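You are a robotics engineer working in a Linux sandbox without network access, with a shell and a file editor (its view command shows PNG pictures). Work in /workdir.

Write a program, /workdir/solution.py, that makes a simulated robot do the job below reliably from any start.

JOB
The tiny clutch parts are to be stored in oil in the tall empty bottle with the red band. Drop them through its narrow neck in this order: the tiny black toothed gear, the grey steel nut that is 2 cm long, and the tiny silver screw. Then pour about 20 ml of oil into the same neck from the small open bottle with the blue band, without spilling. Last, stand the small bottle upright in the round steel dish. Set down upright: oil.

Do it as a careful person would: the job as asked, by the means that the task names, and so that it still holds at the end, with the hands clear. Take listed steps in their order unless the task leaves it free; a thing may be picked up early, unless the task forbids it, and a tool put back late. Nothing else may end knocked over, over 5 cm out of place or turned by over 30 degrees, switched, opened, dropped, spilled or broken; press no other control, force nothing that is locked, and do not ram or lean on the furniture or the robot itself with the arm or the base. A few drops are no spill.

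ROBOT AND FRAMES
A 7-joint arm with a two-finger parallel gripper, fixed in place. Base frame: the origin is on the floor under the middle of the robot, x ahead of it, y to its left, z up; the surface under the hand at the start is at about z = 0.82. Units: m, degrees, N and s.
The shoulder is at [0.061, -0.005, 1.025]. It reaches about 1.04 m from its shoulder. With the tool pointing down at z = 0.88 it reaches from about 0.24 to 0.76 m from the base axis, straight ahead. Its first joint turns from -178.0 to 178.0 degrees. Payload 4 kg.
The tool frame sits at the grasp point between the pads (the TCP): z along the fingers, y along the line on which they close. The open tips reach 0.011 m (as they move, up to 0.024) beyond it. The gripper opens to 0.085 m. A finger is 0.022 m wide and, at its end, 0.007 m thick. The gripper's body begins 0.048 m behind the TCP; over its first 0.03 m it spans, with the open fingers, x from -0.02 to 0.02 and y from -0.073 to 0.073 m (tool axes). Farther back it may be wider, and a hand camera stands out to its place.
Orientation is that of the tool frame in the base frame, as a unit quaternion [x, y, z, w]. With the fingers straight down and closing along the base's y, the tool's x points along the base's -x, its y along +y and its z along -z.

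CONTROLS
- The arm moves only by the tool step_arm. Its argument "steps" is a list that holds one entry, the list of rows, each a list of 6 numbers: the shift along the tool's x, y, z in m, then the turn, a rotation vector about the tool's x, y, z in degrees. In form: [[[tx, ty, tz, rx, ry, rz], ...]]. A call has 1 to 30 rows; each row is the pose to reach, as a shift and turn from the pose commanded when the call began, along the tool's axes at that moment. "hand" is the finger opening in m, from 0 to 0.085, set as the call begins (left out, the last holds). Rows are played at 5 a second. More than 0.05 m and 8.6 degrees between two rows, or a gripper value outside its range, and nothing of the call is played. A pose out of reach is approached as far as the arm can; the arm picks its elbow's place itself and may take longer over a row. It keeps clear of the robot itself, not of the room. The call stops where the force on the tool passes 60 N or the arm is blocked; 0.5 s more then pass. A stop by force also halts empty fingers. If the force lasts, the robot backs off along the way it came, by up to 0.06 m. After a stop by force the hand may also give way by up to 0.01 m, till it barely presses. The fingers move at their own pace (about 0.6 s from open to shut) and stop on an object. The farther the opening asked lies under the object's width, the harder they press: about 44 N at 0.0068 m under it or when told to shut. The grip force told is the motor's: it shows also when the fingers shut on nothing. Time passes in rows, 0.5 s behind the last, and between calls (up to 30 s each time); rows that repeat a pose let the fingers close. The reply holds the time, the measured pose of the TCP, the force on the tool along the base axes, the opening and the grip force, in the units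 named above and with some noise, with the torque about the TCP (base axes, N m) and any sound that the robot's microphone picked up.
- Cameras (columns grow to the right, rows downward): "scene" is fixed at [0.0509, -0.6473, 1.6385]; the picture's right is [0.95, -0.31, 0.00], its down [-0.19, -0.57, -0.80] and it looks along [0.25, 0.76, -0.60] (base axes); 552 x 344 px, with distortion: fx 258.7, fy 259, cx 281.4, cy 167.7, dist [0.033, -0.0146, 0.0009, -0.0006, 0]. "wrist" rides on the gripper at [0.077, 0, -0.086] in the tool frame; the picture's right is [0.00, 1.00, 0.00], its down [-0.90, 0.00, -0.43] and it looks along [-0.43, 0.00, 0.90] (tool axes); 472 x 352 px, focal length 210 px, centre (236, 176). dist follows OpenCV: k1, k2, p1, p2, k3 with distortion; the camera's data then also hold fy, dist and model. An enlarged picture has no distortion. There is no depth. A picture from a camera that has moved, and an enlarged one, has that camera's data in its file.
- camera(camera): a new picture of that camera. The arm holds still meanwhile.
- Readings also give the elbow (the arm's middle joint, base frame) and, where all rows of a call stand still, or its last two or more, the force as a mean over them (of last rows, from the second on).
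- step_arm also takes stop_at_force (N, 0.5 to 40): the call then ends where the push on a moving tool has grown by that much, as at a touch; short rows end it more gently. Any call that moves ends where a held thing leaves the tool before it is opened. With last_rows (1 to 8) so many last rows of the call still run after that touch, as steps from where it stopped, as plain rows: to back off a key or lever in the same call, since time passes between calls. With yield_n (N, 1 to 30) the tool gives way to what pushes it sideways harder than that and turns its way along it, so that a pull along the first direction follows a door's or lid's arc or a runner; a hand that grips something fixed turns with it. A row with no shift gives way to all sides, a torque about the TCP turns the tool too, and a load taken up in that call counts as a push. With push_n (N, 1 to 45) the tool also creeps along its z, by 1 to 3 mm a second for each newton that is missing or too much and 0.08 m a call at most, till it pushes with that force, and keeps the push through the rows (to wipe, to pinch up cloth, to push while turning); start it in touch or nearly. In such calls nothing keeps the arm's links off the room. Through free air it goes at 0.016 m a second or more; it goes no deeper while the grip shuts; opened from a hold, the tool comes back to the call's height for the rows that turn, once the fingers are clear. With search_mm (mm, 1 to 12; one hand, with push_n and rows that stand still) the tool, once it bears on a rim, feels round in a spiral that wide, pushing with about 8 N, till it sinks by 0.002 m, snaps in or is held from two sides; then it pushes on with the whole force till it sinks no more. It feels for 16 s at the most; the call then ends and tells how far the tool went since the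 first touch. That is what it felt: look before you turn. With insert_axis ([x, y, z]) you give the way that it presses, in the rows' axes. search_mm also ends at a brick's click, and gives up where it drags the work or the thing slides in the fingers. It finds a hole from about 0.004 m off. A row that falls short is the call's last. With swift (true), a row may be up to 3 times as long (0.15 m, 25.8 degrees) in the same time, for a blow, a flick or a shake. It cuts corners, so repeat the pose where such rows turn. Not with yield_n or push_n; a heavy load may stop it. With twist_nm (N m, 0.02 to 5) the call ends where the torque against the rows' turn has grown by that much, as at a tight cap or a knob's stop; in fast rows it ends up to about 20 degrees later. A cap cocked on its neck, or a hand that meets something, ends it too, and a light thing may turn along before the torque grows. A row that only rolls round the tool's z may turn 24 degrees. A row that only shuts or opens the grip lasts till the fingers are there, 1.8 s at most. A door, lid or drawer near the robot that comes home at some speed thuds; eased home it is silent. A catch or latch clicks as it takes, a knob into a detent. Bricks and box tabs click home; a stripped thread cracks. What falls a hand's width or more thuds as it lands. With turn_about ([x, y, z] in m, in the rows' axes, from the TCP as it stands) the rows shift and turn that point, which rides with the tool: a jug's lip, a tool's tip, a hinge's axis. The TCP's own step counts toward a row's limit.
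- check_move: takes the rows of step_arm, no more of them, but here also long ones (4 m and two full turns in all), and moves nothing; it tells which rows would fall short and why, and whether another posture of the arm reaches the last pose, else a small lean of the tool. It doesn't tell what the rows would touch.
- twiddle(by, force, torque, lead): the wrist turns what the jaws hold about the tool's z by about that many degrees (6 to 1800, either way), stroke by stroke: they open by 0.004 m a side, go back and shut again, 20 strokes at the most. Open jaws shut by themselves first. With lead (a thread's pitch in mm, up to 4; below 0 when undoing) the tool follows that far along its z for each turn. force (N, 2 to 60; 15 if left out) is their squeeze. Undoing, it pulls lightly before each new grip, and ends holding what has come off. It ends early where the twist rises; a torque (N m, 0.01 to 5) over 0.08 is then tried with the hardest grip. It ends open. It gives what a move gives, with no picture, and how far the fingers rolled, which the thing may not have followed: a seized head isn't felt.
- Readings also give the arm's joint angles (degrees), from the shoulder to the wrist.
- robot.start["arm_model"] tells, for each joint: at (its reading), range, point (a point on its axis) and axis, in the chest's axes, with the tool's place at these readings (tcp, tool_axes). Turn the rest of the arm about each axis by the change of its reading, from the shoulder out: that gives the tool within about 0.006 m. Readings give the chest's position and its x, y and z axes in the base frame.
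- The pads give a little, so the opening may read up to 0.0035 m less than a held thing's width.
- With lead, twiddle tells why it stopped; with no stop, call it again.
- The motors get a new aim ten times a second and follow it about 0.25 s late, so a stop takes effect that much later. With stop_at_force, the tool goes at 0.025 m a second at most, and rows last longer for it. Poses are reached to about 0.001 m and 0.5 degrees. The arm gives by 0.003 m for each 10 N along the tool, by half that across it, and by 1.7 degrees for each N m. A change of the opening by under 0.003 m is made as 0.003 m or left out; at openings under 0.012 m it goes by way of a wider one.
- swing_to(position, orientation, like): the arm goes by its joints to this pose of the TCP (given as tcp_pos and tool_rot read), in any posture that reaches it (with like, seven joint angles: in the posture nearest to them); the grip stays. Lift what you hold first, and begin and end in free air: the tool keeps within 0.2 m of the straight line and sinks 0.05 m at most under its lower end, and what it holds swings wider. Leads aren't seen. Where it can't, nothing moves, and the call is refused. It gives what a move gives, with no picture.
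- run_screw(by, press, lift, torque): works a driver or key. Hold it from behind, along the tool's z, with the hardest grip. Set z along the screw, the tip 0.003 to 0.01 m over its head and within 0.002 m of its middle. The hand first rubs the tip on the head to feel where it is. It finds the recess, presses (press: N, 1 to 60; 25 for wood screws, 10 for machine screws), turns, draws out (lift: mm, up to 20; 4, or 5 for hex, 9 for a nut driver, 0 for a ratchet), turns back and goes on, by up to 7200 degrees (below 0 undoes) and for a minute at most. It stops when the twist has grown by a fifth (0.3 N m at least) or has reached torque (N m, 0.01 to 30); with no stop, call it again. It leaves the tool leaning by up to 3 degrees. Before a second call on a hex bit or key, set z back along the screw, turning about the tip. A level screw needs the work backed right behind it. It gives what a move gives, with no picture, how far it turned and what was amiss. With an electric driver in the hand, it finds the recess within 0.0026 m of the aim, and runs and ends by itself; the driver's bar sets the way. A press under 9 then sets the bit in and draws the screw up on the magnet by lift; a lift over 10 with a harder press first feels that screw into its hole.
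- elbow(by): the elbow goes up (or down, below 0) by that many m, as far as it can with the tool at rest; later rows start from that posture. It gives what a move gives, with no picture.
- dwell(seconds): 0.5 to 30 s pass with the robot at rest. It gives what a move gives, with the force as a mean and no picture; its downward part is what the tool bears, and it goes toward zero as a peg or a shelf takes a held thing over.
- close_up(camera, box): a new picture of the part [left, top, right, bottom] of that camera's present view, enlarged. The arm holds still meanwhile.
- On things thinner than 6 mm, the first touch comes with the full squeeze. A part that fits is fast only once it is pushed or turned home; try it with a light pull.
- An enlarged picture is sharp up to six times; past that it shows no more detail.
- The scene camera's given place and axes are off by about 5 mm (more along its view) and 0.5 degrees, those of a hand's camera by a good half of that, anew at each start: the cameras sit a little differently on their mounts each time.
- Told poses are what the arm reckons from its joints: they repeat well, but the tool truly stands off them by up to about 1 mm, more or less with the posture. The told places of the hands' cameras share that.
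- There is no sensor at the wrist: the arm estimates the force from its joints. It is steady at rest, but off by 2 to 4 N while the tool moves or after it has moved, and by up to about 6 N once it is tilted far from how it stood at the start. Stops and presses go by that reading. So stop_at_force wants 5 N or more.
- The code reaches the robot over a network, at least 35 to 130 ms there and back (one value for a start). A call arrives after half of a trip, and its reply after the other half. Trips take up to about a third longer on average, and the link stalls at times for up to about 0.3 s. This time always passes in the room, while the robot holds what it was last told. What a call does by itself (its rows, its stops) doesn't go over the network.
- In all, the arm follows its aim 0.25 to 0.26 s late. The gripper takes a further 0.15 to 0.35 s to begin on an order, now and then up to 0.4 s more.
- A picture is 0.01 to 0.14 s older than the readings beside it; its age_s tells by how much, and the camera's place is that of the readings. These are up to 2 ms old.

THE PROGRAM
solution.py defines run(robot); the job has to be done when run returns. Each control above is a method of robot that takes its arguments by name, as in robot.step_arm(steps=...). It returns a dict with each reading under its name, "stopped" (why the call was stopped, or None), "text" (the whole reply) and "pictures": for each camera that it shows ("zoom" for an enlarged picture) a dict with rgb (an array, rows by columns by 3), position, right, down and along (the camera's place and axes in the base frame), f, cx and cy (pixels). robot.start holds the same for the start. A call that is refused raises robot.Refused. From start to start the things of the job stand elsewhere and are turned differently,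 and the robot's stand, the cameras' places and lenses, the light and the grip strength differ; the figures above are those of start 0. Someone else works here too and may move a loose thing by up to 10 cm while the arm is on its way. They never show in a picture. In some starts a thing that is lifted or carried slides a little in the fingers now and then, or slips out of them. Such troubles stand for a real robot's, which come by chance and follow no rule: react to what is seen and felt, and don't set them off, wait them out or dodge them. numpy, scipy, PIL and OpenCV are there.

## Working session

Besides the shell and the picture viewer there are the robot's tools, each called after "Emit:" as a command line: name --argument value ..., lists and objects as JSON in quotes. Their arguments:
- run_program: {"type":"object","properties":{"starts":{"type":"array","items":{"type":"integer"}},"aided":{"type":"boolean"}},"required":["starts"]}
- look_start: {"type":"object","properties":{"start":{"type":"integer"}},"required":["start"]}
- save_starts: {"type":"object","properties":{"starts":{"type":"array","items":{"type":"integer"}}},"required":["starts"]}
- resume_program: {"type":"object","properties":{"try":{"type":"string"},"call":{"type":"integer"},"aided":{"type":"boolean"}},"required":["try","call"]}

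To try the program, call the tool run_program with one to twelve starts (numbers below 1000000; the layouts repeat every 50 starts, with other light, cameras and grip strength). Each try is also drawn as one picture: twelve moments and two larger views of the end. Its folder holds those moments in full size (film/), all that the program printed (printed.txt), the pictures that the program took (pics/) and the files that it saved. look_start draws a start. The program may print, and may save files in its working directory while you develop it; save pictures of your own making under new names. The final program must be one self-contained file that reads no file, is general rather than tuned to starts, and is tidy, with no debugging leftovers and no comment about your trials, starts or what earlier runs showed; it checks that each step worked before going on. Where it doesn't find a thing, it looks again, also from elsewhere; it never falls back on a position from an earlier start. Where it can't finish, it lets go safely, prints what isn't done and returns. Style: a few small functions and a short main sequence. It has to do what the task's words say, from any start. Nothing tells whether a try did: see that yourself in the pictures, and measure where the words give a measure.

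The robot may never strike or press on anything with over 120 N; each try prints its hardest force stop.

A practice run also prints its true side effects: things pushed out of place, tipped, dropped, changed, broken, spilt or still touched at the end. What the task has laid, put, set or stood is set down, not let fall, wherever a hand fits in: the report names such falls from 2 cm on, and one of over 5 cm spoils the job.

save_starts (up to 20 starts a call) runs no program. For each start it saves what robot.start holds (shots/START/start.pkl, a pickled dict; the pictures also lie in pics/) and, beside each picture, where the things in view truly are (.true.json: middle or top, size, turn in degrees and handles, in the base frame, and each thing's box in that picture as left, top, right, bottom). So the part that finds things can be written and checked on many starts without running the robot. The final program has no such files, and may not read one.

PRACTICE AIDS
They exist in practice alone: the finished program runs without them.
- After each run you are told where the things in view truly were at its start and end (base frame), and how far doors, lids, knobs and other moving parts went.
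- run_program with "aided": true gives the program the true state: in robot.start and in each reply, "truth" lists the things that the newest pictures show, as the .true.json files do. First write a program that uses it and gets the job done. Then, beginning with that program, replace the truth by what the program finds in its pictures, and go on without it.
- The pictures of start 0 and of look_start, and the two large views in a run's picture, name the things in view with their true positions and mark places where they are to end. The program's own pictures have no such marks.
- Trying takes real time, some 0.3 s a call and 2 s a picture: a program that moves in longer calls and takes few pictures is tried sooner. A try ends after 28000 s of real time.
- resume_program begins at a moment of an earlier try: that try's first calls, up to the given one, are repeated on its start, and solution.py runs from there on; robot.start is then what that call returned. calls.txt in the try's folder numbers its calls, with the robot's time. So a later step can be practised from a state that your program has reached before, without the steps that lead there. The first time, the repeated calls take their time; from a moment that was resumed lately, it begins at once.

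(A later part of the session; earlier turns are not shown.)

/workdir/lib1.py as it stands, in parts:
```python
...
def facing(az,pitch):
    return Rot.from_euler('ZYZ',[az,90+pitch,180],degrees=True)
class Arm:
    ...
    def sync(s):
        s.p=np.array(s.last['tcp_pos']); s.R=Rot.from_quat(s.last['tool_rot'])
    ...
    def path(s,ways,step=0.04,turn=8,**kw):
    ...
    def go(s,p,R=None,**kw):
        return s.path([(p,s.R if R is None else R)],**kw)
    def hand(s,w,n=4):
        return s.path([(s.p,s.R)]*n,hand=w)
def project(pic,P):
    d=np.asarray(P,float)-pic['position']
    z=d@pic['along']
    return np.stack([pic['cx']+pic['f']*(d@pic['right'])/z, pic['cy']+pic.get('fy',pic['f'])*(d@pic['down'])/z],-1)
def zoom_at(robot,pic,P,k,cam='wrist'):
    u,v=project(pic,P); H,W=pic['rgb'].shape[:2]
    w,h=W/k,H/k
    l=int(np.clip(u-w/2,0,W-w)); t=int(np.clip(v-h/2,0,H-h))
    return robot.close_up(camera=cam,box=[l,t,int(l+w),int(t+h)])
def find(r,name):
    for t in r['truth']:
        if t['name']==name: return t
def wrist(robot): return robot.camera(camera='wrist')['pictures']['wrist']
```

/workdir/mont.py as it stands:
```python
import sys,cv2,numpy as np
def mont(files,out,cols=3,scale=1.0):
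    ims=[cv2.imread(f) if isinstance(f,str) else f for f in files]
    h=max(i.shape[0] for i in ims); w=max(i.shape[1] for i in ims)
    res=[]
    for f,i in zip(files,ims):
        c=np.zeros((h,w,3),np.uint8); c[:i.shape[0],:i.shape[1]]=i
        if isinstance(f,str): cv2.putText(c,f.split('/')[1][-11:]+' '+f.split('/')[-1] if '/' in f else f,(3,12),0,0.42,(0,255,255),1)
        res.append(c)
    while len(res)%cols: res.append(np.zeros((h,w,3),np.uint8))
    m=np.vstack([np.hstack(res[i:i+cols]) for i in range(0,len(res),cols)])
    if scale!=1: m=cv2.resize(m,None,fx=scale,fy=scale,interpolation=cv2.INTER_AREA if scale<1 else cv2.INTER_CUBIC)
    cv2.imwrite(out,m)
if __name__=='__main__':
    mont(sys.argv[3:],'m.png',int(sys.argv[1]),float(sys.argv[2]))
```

```bash
cd /workdir; ls runs/007_start0/pics/*.png; python3 mont.py 3 1 $(ls runs/007_start0/pics/*.png | grep -v 000_)
```

```text
runs/007_start0/pics/000_scene.png
runs/007_start0/pics/000_wrist.png
runs/007_start0/pics/004_wrist.png
runs/007_start0/pics/005_zoom.png
runs/007_start0/pics/007_wrist.png
runs/007_start0/pics/008_zoom.png
runs/007_start0/pics/011_wrist.png
runs/007_start0/pics/014_wrist.png
runs/007_start0/pics/016_wrist.png
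runs/007_start0/pics/017_zoom.png
runs/007_start0/pics/019_wrist.png
runs/007_start0/pics/020_zoom.png
runs/007_start0/pics/023_wrist.png
runs/007_start0/pics/024_zoom.png
```

View /workdir/m.png

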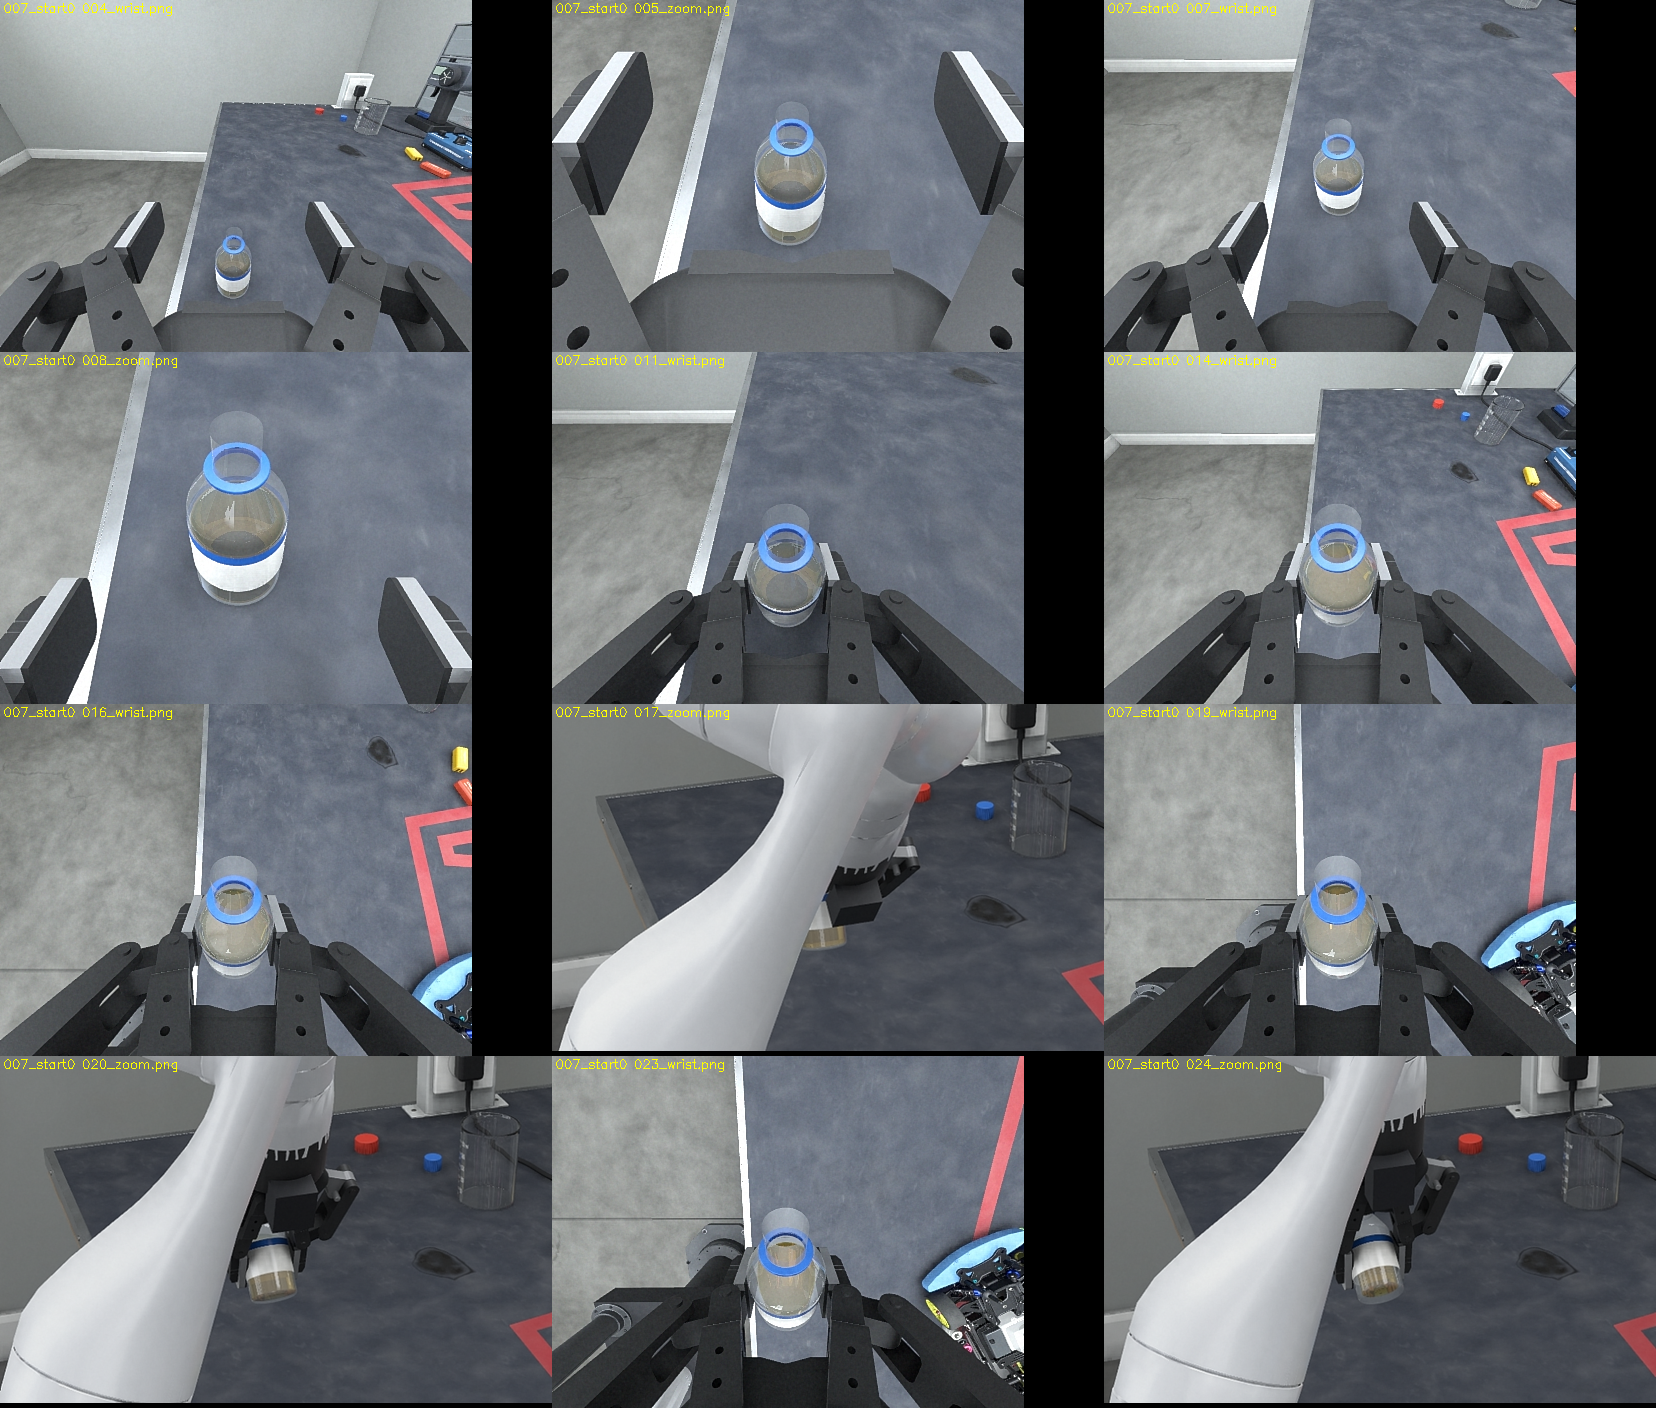

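```bash
cd /workdir; cat >> lib1.py <<'E'
def frame(robot): return robot.camera(camera='scene')['pictures']['scene']
E
cat lib1.py > solution.py; cat >> solution.py <<'E'
def run(robot):
    a=Arm(robot)
    sc=robot.start['pictures']['scene']
    P=np.array([0.45,-0.05,1.25])
    a.go([0.45,0.1,1.25],facing(120,90))
    r=robot.elbow(by=0.2); print(r['text'])
    # tool y toward scene camera
    d=P-sc['position']; az=np.degrees(np.arctan2(d[1],d[0])); print(az,np.degrees(np.arcsin(d[2]/np.linalg.norm(d))))
    d/=np.linalg.norm(d)
    x=np.cross([0,0,1],d); x/=np.linalg.norm(x); x=-x
    z=np.cross(x,d); 
    if z[2]>0: z=-z
    R=Rot.from_matrix(np.c_[x,np.cross(z,x),z])
    a.path([([0.45,0.1,1.25],facing(30,90)),(P,R)]); print(a.last['text'])
    zoom_at(robot,sc,a.p-a.R.apply([0,0,0.06]),3,'scene')
    a.hand(0.012)
    zoom_at(robot,sc,a.p-a.R.apply([0,0,0.06]),3,'scene')
    R2=R*Rot.from_euler('z',-90,degrees=True)
    a.go(P,R2); print(a.last['text'])
    zoom_at(robot,sc,a.p-a.R.apply([0,0,0.06]),3,'scene')
    a.hand(0.036)
    zoom_at(robot,sc,a.p-a.R.apply([0,0,0.06]),3,'scene')
    R2=R*Rot.from_euler('z',90,degrees=True)
    a.path([(P,R),(P,R2)]); print(a.last['text'])
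    zoom_at(robot,sc,a.p-a.R.apply([0,0,0.06]),3,'scene')
    a.hand(0.0); 
    zoom_at(robot,sc,a.p-a.R.apply([0,0,0.0]),6,'scene')
E
```

```text
(no output)
```

Emit:
run_program --starts '[9]' --aided true

```text
start 9: the program ran to its end; ended at 23 s after 15 calls; force stops 0; side effects: none; picture: runs/008_start9/film.png
truly, at the start (base frame, m): fuel bottle middle [0.362, -0.001, 0.904], turned 35.0 degrees; shock oil bottle middle [0.49, 0.172, 0.864], turned -4.0 degrees; steel parts dish middle [0.548, -0.445, 0.832], turned -15.0 degrees; front foam wheel middle [0.616, 0.173, 0.85], turned -57.0 degrees
truly, at the end (base frame, m): fuel bottle middle [0.362, -0.001, 0.904], turned 35.0 degrees; shock oil bottle middle [0.49, 0.172, 0.864], turned -4.0 degrees; steel parts dish middle [0.548, -0.445, 0.832], turned -15.0 degrees
clock: 3.2
tcp_pos: [0.4497, 0.1, 1.2502]
tool_rot: [0.501, 0.866, 0.0, 0.001]
wrist_force: [0.2, 1.0, -0.5]
ft_torque: [-0.18, 0.19, 0.03]
width: 0.0851
finger_force: 0.0
joint angles: [23.0, 15.8, 14.6, 50.0, -4.2, 114.4, 109.2]
elbow: [0.1691, 0.04, 1.429]
out of reach, approached as far as the arm can: row 1
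chest position: [-0.0001, 0.0, 1.0246]
chest axes: [[1.0, 0.0, 0.0], [0.0, 1.0, 0.0], [0.0, 0.0, 1.0]]
85.17843090249097 -20.818786984367673
clock: 7.4
tcp_pos: [0.4494, -0.0509, 1.2502]
tool_rot: [0.983, -0.04, -0.007, 0.18]
wrist_force: [1.7, 1.6, 0.8]
ft_torque: [-0.23, 0.54, -0.1]
width: 0.0851
finger_force: 0.0
joint angles: [34.3, 16.2, 41.6, 56.3, 10.8, 110.5, 5.3]
elbow: [0.164, 0.0621, 1.4282]
joints allow a turn about the tool's z of: [210.0, -180.0]
chest position: [-0.0001, 0.0, 1.0246]
chest axes: [[1.0, 0.0, 0.0], [0.0, 1.0, 0.0], [0.0, 0.0, 1.0]]
clock: 12.9
tcp_pos: [0.4498, -0.05, 1.2501]
tool_rot: [0.724, 0.666, -0.134, 0.122]
wrist_force: [0.5, 0.6, 1.0]
ft_torque: [-0.3, 0.25, -0.08]
width: 0.0119
finger_force: 0.1
joint angles: [23.6, 15.1, 23.9, 55.6, 15.9, 111.7, 90.6]
elbow: [0.1651, 0.04, 1.4299]
joints allow a turn about the tool's z of: [300.0, -90.0]
chest position: [-0.0001, 0.0, 1.0246]
chest axes: [[1.0, 0.0, 0.0], [0.0, 1.0, 0.0], [0.0, 0.0, 1.0]]
clock: 20.9
tcp_pos: [0.4498, -0.0498, 1.2505]
tool_rot: [-0.665, 0.725, -0.122, -0.133]
wrist_force: [0.2, -0.1, 0.2]
ft_torque: [-0.13, 0.1, 0.09]
width: 0.036
finger_force: 0.0
joint angles: [43.6, 19.2, 60.0, 56.4, 4.2, 110.1, -78.9]
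elbow: [0.17, 0.093, 1.42]
joints allow a turn about the tool's z of: [120.0, -270.0]
chest position: [-0.0001, 0.0, 1.0246]
chest axes: [[1.0, 0.0, 0.0], [0.0, 1.0, 0.0], [0.0, 0.0, 1.0]]
```

```bash
cd /workdir; cat > tools.py <<'E'
import json,cv2,numpy as np,glob,pickle
from mont import mont
def load(f):
    p=json.load(open(f.replace('.png','.json')))
    for k in ('position','right','down','along'): p[k]=np.array(p[k])
    p['rgb']=cv2.imread(f)[...,::-1].copy()
    return p
E
python3 - <<'E'
from tools import *
from lib1 import *
fs=sorted(glob.glob('runs/008_start9/pics/*zoom.png'))
qs=[[0.983,-0.04,-0.007,0.18]]*2+[[0.724,0.666,-0.134,0.122]]*2+[[-0.665,0.725,-0.122,-0.133]]*2
P=np.array([0.4497,-0.05,1.2502]); out=[]
for f,q in zip(fs,qs):
    p=load(f); im=cv2.convertScaleAbs(p['rgb'][...,::-1],alpha=1.3); R=Rot.from_quat(q)
    for x in np.arange(-0.12,0.121,0.02):
        for z in np.arange(-0.2,0.041,0.02):
            v=[x,0,z] if q is qs[0] else [0,x,z]
            u=project(p,P+R.apply(v)); cv2.circle(im,(int(u[0]),int(u[1])),2 if abs(x)+abs(z)<1e-6 else 1,(0,0,255) if abs(x)+abs(z)<1e-6 else (0,255,0),-1)
    out.append(im)
mont(out,'m.png',3)
E
```

```text
(no output)
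```

View /workdir/m.png

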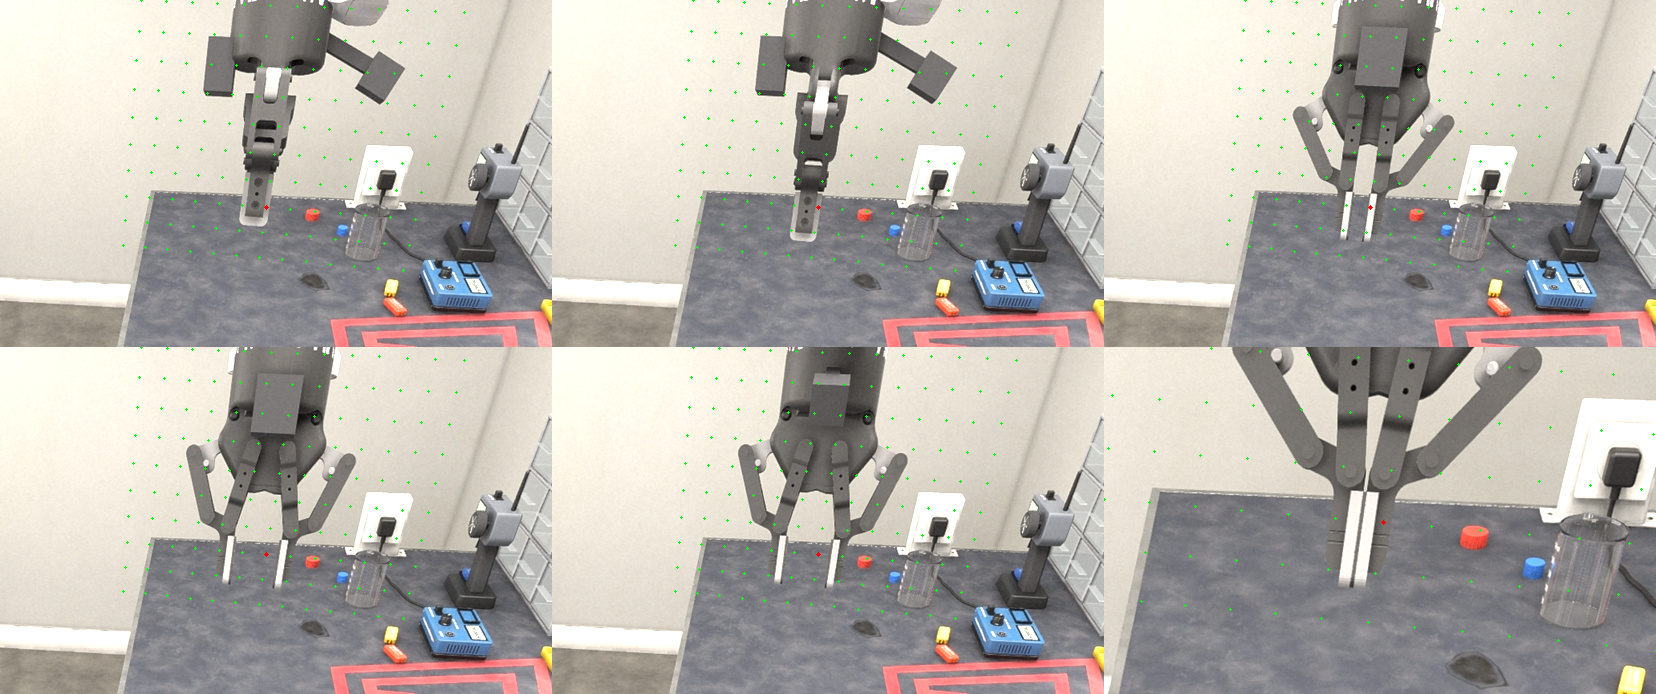

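```bash
cd /workdir; cat >> lib1.py <<'E'
SH=np.array([0.06,0,1.025]); L1,L2,L3=0.4208,0.3143,0.3095
def posture(P,R):
    v=np.array(P)-R.apply([0,0,L3])-SH
    c=(v@v-L1**2-L2**2)/(2*L1*L2)
    j4=np.arccos(np.clip(c,-1,1)); j1=np.arctan2(v[1],v[0])
    j2=np.arctan2(np.hypot(v[0],v[1]),v[2])-np.arctan2(L2*np.sin(j4),L1+L2*np.cos(j4))
    a,b,c=(Rot.from_euler('ZY',[j1,j2+j4]).inv()*R*Rot.from_euler('z',np.pi)).as_euler('ZYZ')
    return np.degrees([j1,j2,0,j4,-a,b,-c])
def swing(a,P,R,like=None):
    like=posture(P,R) if like is None else like
    a.last=a.r.swing_to(position=[float(x) for x in P],orientation=list(R.as_quat()),like=[float(x) for x in like]); a.sync()
    print('swing',np.round(like),a.last['joint angles'],a.last['elbow'],a.last['clock'])
    return a.last
E
cat lib1.py > solution.py; cat >> solution.py <<'E'
def run(robot):
    a=Arm(robot)
    F=np.array(find(robot.start,'fuel bottle')['centre']); S=np.array(find(robot.start,'shock oil bottle')['centre'])
    a.hand(0.0)
    R=facing(85,0)*Rot.from_euler('z',-90,degrees=True)
    cam=R.apply([0.077,0,-0.086])
    P=np.array([S[0],S[1],0])-R.apply([0,0,0.17])-cam; P[2]=1.08
    print(P,posture(P,R))
    swing(a,P,R)
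    for z in (0.95,0.89):
        P[2]=z; a.go(P); print(a.last['joint angles'],a.last['elbow'])
    pic=wrist(robot)
    zoom_at(robot,pic,S,2.5); zoom_at(robot,pic,S+[0,0,0.025],5);  zoom_at(robot,pic,S-[0,0,0.02],5)
    P[2]=1.1; a.go(P)
    R=facing(-80,0)*Rot.from_euler('z',90,degrees=True)
    cam=R.apply([0.077,0,-0.086])
    P=np.array([F[0],F[1],0])-R.apply([0,0,0.2])-cam; P[2]=1.1
    swing(a,[0.45,0,1.15],facing(0,90))
    swing(a,P,R)
    P[2]=0.988; a.go(P); print(a.last['joint angles'],a.last['elbow'])
    pic=wrist(robot)
    zoom_at(robot,pic,F,1.5); zoom_at(robot,pic,F+[0,0,0.065],5)
E
```

```text
(no output)
```

Emit:
run_program --starts '[21]' --aided true

```text
start 21: the program ran to its end; ended at 27 s after 15 calls; force stops 0; side effects: none; picture: runs/009_start21/film.png
truly, at the start (base frame, m): fuel bottle middle [0.436, -0.185, 0.904], turned -72.0 degrees; shock oil bottle middle [0.436, 0.354, 0.864], turned -64.0 degrees; steel parts dish middle [0.592, -0.298, 0.832], turned 146.0 degrees
truly, at the end (base frame, m): fuel bottle middle [0.436, -0.185, 0.904], turned -72.0 degrees; shock oil bottle middle [0.436, 0.354, 0.864], turned -64.0 degrees; steel parts dish middle [0.592, -0.298, 0.832], turned 146.0 degrees; clutch shoe middle [0.717, 0.046, 0.822], turned -51.0 degrees; clutch shoe middle [0.719, 0.073, 0.822], turned -54.0 degrees; nitro engine middle [0.752, -0.137, 0.865], turned -110.0 degrees; flywheel middle [0.745, 0.097, 0.826], turned -54.0 degrees; clutch bell middle [0.772, 0.058, 0.833], turned -90.0 degrees; exhaust coupler middle [0.731, 0.133, 0.833], turned -90.0 degrees; exhaust coupler middle [0.717, 0.15, 0.833], turned -90.0 degrees; exhaust coupler middle [0.705, 0.165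, 0.833], turned -90.0 degrees; rear foam wheel middle [0.809, 0.004, 0.85], turned -57.0 degrees; front foam wheel middle [0.666, 0.223, 0.85], turned -57.0 degrees; rear belt pulley middle [0.817, 0.058, 0.852], turned to 1.9 degrees (shut 0.0, open 360.0); battery box lid middle [0.767, 0.161, 0.86], turned -57.0 degrees; rear left suspension arm middle [0.833, 0.021, 0.839], turned to -0.0 degrees (shut 0.0, open 4.0)
truly, parts that move: front left suspension arm turns from 0 (shut) to 4 (open) degrees: -0 at the start, -0 to -0 on the way, -0 at the end; front right suspension arm turns from 0 (shut) to 4 (open) degrees: -0 at the start, -0 to -0 on the way, -0 at the end; tank lid turns from 0 (shut) to 85 (open) degrees: -0 at the start, -0 to -0 on the way, -0 at the end; front right steering knuckle turns from -18 (shut) to 18 (open) degrees: -0 at the start, -0 to -0 on the way, -0 at the end; rear belt pulley turns from 0 (shut) to 360 (open) degrees: 1.9 at the start, 1.9 to 1.9 on the way, 1.9 at the end; rear left suspension arm turns from 0 (shut) to 4 (open) degrees: -0 at the start, -0 to -0 on the way, -0 at the end
[0.50538591 0.26360865 1.08      ] [  -6.09977623   38.89310073    0.          111.22551336  -89.04640044
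   90.54788991 -119.87682639]
swing [  -6.   39.    0.  111.  -89.   91. -120.] [-6.5, 39.0, -0.4, 111.0, -88.7, 90.6, -119.8] [0.323, -0.035, 1.3518] 7.3
[-6.1, 56.8, 0.2, 110.5, -88.7, 90.7, -102.5] [0.4098, -0.043, 1.2549]
[-6.2, 65.3, -0.1, 107.5, -88.6, 90.3, -97.0] [0.4389, -0.0469, 1.2011]
swing [ 0. 10.  0. 76. -0. 94. -0.] [-2.1, 10.5, -2.7, 75.6, 0.6, 93.9, -0.3] [0.136, -0.0081, 1.4389] 18.9
swing [ 33.  39.   0. 105.  71. 103. 124.] [32.5, 38.9, -0.5, 104.5, 71.4, 103.7, 124.1] [0.286, 0.1379, 1.3519] 25.9
[32.5, 52.9, -0.4, 105.6, 68.9, 98.8, 109.6] [0.3459, 0.176, 1.2788]
```

```bash
cd /workdir; ls runs/009_start21/pics/*zoom.png; python3 - <<'E'
from tools import *
from lib1 import *
fs=sorted(glob.glob('runs/009_start21/pics/*zoom.png'))
def rect(p,C,hs,zs,res):
    d=np.array([C[0],C[1],0])-p['position']; d[2]=0; d/=np.linalg.norm(d); s=np.array([d[1],-d[0],0])
    U,Z=np.meshgrid(np.arange(-hs,hs,res),np.arange(zs[1],zs[0],-res))
    P=np.array([C[0],C[1],0.82])+U[...,None]*s+Z[...,None]*np.array([0,0,1.])
    m=project(p,P).astype(np.float32)
    im=cv2.remap(p['rgb'][...,::-1],m[...,0],m[...,1],cv2.INTER_CUBIC).copy()
    for z in np.arange(np.ceil(zs[0]*100)/100,zs[1],0.01):
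        y=int((zs[1]-z)/res); cv2.line(im,(0,y),(25,y),(0,255,0),1); cv2.putText(im,'%d'%round(z*1000),(27,y+4),0,0.4,(0,255,0))
    for u in np.arange(-0.03,0.031,0.01):
        x=int((u+hs)/res); cv2.line(im,(x,0),(x,15),(0,255,0),1)
    print(p['position'],np.linalg.norm(np.array(C[:2])-p['position'][:2]))
    return im
out=[rect(load(fs[0]),[0.436,0.354],0.03,(-0.01,0.095),0.000125),rect(load(fs[3]),[0.436,-0.185],0.045,(-0.01,0.18),0.000225),rect(load(fs[4]),[0.436,-0.185],0.03,(0.11,0.18),0.000125)]
mont(out,'m.png',3)
E
```

```text
runs/009_start21/pics/007_zoom.png
runs/009_start21/pics/008_zoom.png
runs/009_start21/pics/009_zoom.png
runs/009_start21/pics/017_zoom.png
runs/009_start21/pics/018_zoom.png
[0.4205 0.1843 0.8894] 0.17040639659355514
[0.4    0.0124 0.9873] 0.20065582473479307
[0.4003 0.0123 0.9876] 0.20050381542504372
```

View /workdir/m.png

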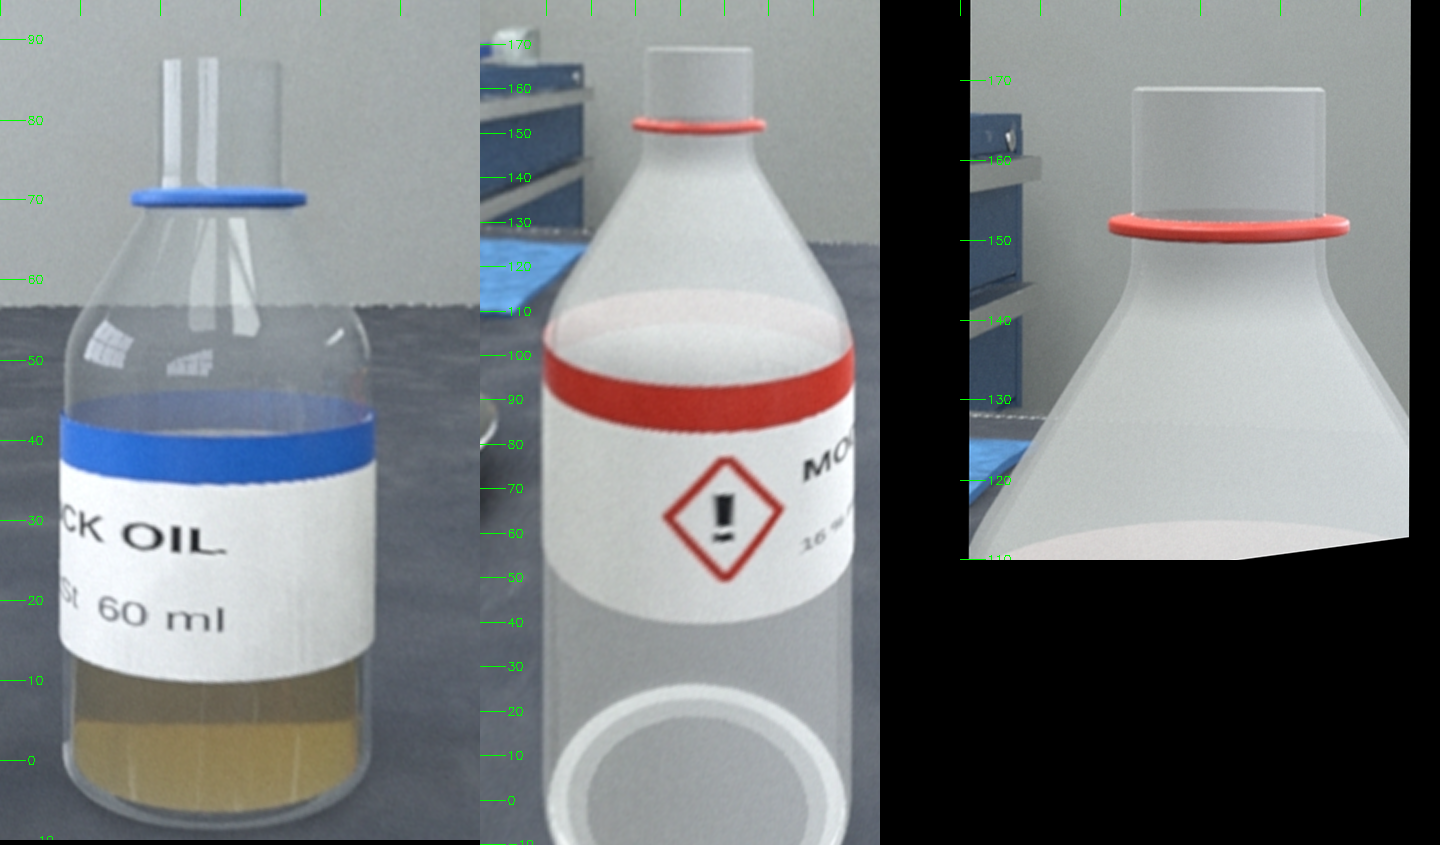

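```bash
cd /workdir; cat > vol.py <<'E'
import numpy as np
PZ=np.array([1.2,50,54,58,62,66,70,72,88]); PR=np.array([17.8,17.8,17.2,15.3,12.7,10,7.4,6.8,6.8])
def kept(th,lipz=88,lipr=6.8,head=0):
    z=np.linspace(PZ[0],88,870); r=np.interp(z,PZ,PR); t=np.radians(th)
    lvl=lipz*np.cos(t)-lipr*np.sin(t)+head
    x=np.clip((z*np.cos(t)-lvl)/max(np.sin(t),1e-9)/r,-1,1)
    return np.trapezoid(r*r*(np.arccos(x)-x*np.sqrt(1-x*x)),z)/1000
if __name__=='__main__':
    for th in range(40,100,4): print(th,round(kept(th),1))
E
python3 vol.py
cat lib1.py > solution.py; cat >> solution.py <<'E'
PHI=40; GH=0.035
def u(az): return np.array([np.cos(np.radians(az)),np.sin(np.radians(az)),0])
def radial(P): return np.degrees(np.arctan2(P[1],P[0]-0.06))
def pour_pose(N,az,th,back=0.003,up=None):
    t=np.radians(th); f=u(az); Z=np.array([0,0,1.])
    axis=np.cos(t)*Z+np.sin(t)*f; out=np.cos(t)*f-np.sin(t)*Z
    up=0.005+max(0,0.018*np.cos(t)) if up is None else up
    lip=N-back*f+up*Z
    return lip-0.0075*out-(0.088-GH)*axis, facing(az,PHI+th)
def run(robot):
    a=Arm(robot); sc=robot.start['pictures']['scene']
    F=np.array(find(robot.start,'fuel bottle')['centre']); S=np.array(find(robot.start,'shock oil bottle')['centre'])
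    D=np.array(find(robot.start,'steel parts dish')['centre'])
    G=np.array([S[0],S[1],0.82+GH]); N=np.array([F[0],F[1],0.988])
    for dl in range(0,130,10):
        az=radial(S)+dl; R=facing(az,PHI)
        if posture(G,R)[3]<130: break
    print(dl,posture(G,R))
    pre=G-R.apply([0,0,0.07])
    swing(a,pre+[0,0,0.15],R)
    a.go(pre,hand=0.06); zoom_at(robot,wrist(robot),S,2.5)
    a.go(G,step=0.015); a.hand(0.02)
    print(a.last['width'],a.last['finger_force'])
    a.go(G+[0,0,0.2],step=0.02)
    zoom_at(robot,wrist(robot),a.p+[0,0,0.035],2.5)
    az2=radial(N)
    P,R=pour_pose(N,az2,40,up=0.05)
    a.path([(P+[0,0,0.03],R),(P,R)],step=0.025,turn=4); print(a.last['joint angles'],a.last['elbow'])
    pic=wrist(robot)
    cam=a.R.inv().apply(pic['position']-a.p); box=[118,110,354,286]
    for th in (50,58,64,68,72,75,78,81,84,87):
        a.path([pour_pose(N,az2,th)],step=0.01,turn=1)
        robot.close_up(camera='wrist',box=box)
        r=robot.dwell(seconds=2); print(th,r['clock'],r['mean force'],r['joint angles'])
        robot.close_up(camera='wrist',box=box)
        zoom_at(robot,sc,N-[0,0,0.065],5,'scene')
    a.path([pour_pose(N,az2,60),pour_pose(N,az2,40,up=0.05)],step=0.01,turn=3)
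    print([t for t in wrist(robot) and robot.camera(camera='wrist')['truth'] if 'bottle' in t['name']])
    R=facing(radial(D),PHI); P=np.array([D[0],D[1],0.827+GH])
    a.path([(a.p+[0,0,0.05],a.R),([P[0],P[1],1.08],R),(P+[0,0,0.01],R)],step=0.025,turn=4); print(a.last['joint angles'],a.last['elbow'])
    r=a.go(P-[0,0,0.012],step=0.002,stop_at_force=6); print(r['text'])
    a.hand(0.06); a.go(a.p-R.apply([0,0,0.07]),step=0.015)
    zoom_at(robot,wrist(robot),P,2.5)
E
```

```text
40 62.6
44 62.5
48 62.3
52 62.2
56 61.7
60 60.6
64 58.8
68 56.1
72 51.9
76 45.2
80 36.9
84 28.1
88 19.5
92 11.5
96 4.9
```

Emit:
run_program --starts '[21]' --aided true

```text
start 21: the program ran to its end; ended at 88 s after 72 calls; force stops 0; side effects: fuel bottle is still touched; picture: runs/010_start21/film.png
truly, at the start (base frame, m): fuel bottle middle [0.436, -0.185, 0.904], turned -72.0 degrees; shock oil bottle middle [0.436, 0.354, 0.864], turned -64.0 degrees; steel parts dish middle [0.592, -0.298, 0.832], turned 146.0 degrees
truly, at the end (base frame, m): fuel bottle middle [0.431, -0.176, 0.906], turned -72.0 degrees; shock oil bottle middle [0.594, -0.296, 0.868], turned -164.0 degrees; steel parts dish middle [0.592, -0.298, 0.832], turned 146.0 degrees; nitro engine middle [0.752, -0.137, 0.865], turned -110.0 degrees; bench scale tare button middle [0.744, -0.47, 0.839], slid to -0.0 (shut 0.0, open 0.002); bench scale middle [0.83, -0.415, 0.829], turned -90.0 degrees; clutch shoe middle [0.717, 0.046, 0.822], turned -51.0 degrees; rear foam wheel middle [0.809, 0.004, 0.85], turned -57.0 degrees; clutch shoe middle [0.719, 0.073, 0.822], turned -54.0 degrees; shop rag middle [0.713, -0.617, 0.823], its own corners [[0.608, -0.519, 0.823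], [0.613, -0.716, 0.823], [0.811, -0.712, 0.824], [0.807, -0.515, 0.823]], 100% lying open; clutch bell middle [0.772, 0.058, 0.833], turned -90.0 degrees; rear left suspension arm middle [0.833, 0.021, 0.839], turned to -0.0 degrees (shut 0.0, open 4.0); flywheel middle [0.745, 0.097, 0.826], turned -54.0 degrees; rear belt pulley middle [0.817, 0.058, 0.852], turned to 1.9 degrees (shut 0.0, open 360.0); exhaust pipe middle [0.945, -0.161, 0.833], turned -84.0 degrees; sanding arm middle [0.99, -0.343, 0.903], turned to -0.0 degrees (shut 0.0, open 18.0)
truly, parts that move: front left suspension arm turns from 0 (shut) to 4 (open) degrees: -0 at the start, -0 to -0 on the way, -0 at the end; front right suspension arm turns from 0 (shut) to 4 (open) degrees: -0 at the start, -0 to -0 on the way, -0 at the end; front right steering knuckle turns from -18 (shut) to 18 (open) degrees: -0 at the start, -0 to -0 on the way, -0 at the end; tank lid turns from 0 (shut) to 85 (open) degrees: -0 at the start, -0 to -0 on the way, -0 at the end; front left tie rod turns from -20 (shut) to 20 (open) degrees: 0 at the start, 0 to 0 on the way, 0 at the end; sanding arm turns from 0 (shut) to 18 (open) degrees: -0 at the start, -0 to -0 on the way, -0 at the end; rear left suspension arm turns from 0 (shut) to 4 (open) degrees: -0 at the start, -0 to -0 on the way, -0 at the end; tyre warmer dial turns from 0 (shut) to 90 (open) degrees: 0 at the start, 0 to 0 on the way, 0 at the end
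30 [  22.41407787   37.51940836    0.          128.36769151 -117.72130869
   42.15853894  163.63428344]
swing [ 14.   7.   0. 121. -68.  45. 107.] [11.0, 7.4, -3.8, 120.6, -67.6, 44.2, 106.7] [0.114, 0.0051, 1.442] 12.4
0.0363 30.6
[-9.7, 5.4, 18.3, 110.8, -2.4, 54.3, 2.8] [0.1, -0.013, 1.443]
50 32.5 [-0.79, 0.59, 1.14] [-11.1, 13.2, 18.5, 105.7, -4.6, 62.0, 5.3]
58 37.8 [1.12, -0.67, 0.48] [-12.4, 17.9, 18.6, 98.9, -5.5, 72.0, 6.5]
64 42.4 [0.3, -0.38, -1.18] [-13.2, 21.8, 18.5, 93.7, -5.8, 79.4, 7.0]
68 46.9 [0.92, 0.46, -0.08] [-13.9, 24.6, 18.4, 90.2, -6.0, 84.2, 7.5]
72 51.0 [0.59, 0.05, 0.32] [-14.3, 27.4, 18.3, 86.5, -5.9, 89.3, 7.6]
75 55.0 [0.88, -0.61, -0.43] [-14.7, 29.4, 18.3, 84.1, -5.9, 92.7, 7.7]
78 59.2 [1.06, -0.18, -0.6] [-15.3, 31.5, 18.1, 81.6, -6.2, 96.1, 8.2]
81 63.2 [1.27, 0.01, -0.28] [-15.8, 33.9, 18.0, 78.8, -6.2, 99.9, 8.4]
84 67.2 [0.21, 0.69, 0.58] [-16.1, 36.0, 17.9, 76.3, -6.0, 103.2, 8.4]
87 71.4 [0.36, 0.87, -0.03] [-16.6, 38.2, 17.7, 73.7, -6.2, 106.7, 8.7]
[{'name': 'fuel bottle', 'centre': [0.436, -0.185, 0.904], 'size': [0.068, 0.068, 0.168], 'yaw': -72.0, 'tilt': 0, 'foot_top_z': [0.82, 0.988]}, {'name': 'shock oil bottle', 'centre': [0.405, -0.168, 1.009], 'size': [0.038, 0.038, 0.088], 'yaw': -152.0, 'tilt': 43, 'foot_top_z': [0.959, 1.06]}]
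[-41.1, 38.5, -16.2, 119.8, -14.9, -28.3, 20.1] [0.2529, -0.1749, 1.355]
stopped stopped in row 11: the force on the tool changed by as much as was asked; the commanded pose now lies on the row's line, as far along as the tool got
clock: 84.2
tcp_pos: [0.594, -0.2975, 0.8587]
tool_rot: [0.876, -0.228, 0.412, 0.106]
wrist_force: [0.1, -1.5, 0.3]
ft_torque: [0.07, -0.07, -0.25]
width: 0.0363
finger_force: 31.1
joint angles: [-41.2, 40.7, -16.4, 120.4, -13.6, -31.5, 19.5]
elbow: [0.262, -0.184, 1.3449]
joints allow a turn about the tool's z of: [320.0, -330.0]
chest position: [0.0, 0.0002, 1.0248]
chest axes: [[1.0, 0.0, 0.0], [0.0, 1.0, 0.0], [0.0, 0.0, 1.0]]
stopped in row 11: the force on the tool changed by as much as was asked; the commanded pose now lies on the row's line, as far along as the tool got
```

```bash
cd /workdir; python3 - <<'E'
from tools import *
fs=sorted(glob.glob('runs/010_start21/pics/*zoom.png'))
print(len(fs))
w=fs[2:32]
ims=[]
for k in range(10):
    a=cv2.imread(w[3*k+1])[:,100:372].copy(); cv2.putText(a,str((50,58,64,68,72,75,78,81,84,87)[k]),(3,15),0,0.6,(0,255,255),2); ims.append(a)
for k in range(10):
    a=cv2.imread(w[3*k+2])[:,140:412].copy(); ims.append(a)
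mont(ims,'m.png',5)
E
```

```text
33
```

View /workdir/m.png

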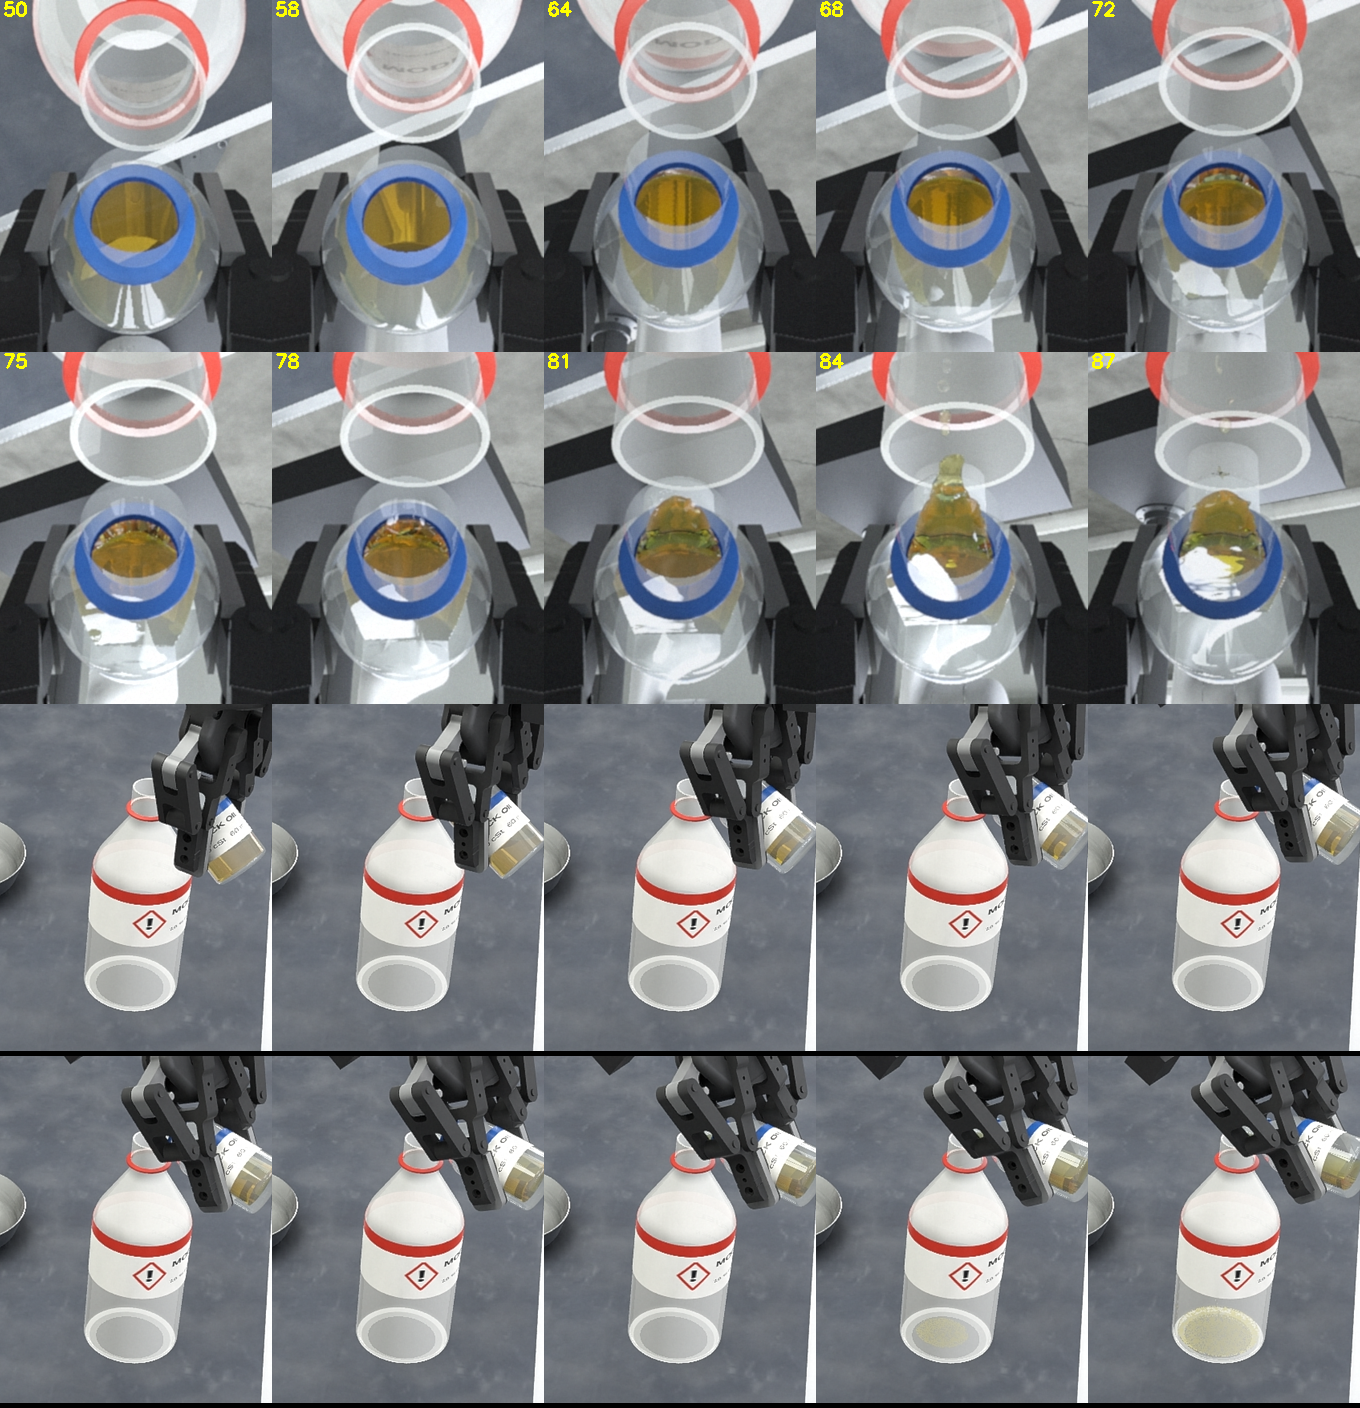

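```bash
cd /workdir; python3 - <<'E'
from tools import *
fs=sorted(glob.glob('runs/010_start21/pics/*zoom.png'))
ims=[cv2.resize(cv2.imread(f)[:,118:354],None,fx=2,fy=2,interpolation=cv2.INTER_CUBIC) for f in (fs[0],fs[1],fs[-1],fs[26],fs[29])]
ims.append(cv2.resize(cv2.imread(fs[31])[170:346,190:308],None,fx=4,fy=4,interpolation=cv2.INTER_CUBIC))
mont(ims,'m.png',3)
E
```

```text
(no output)
```

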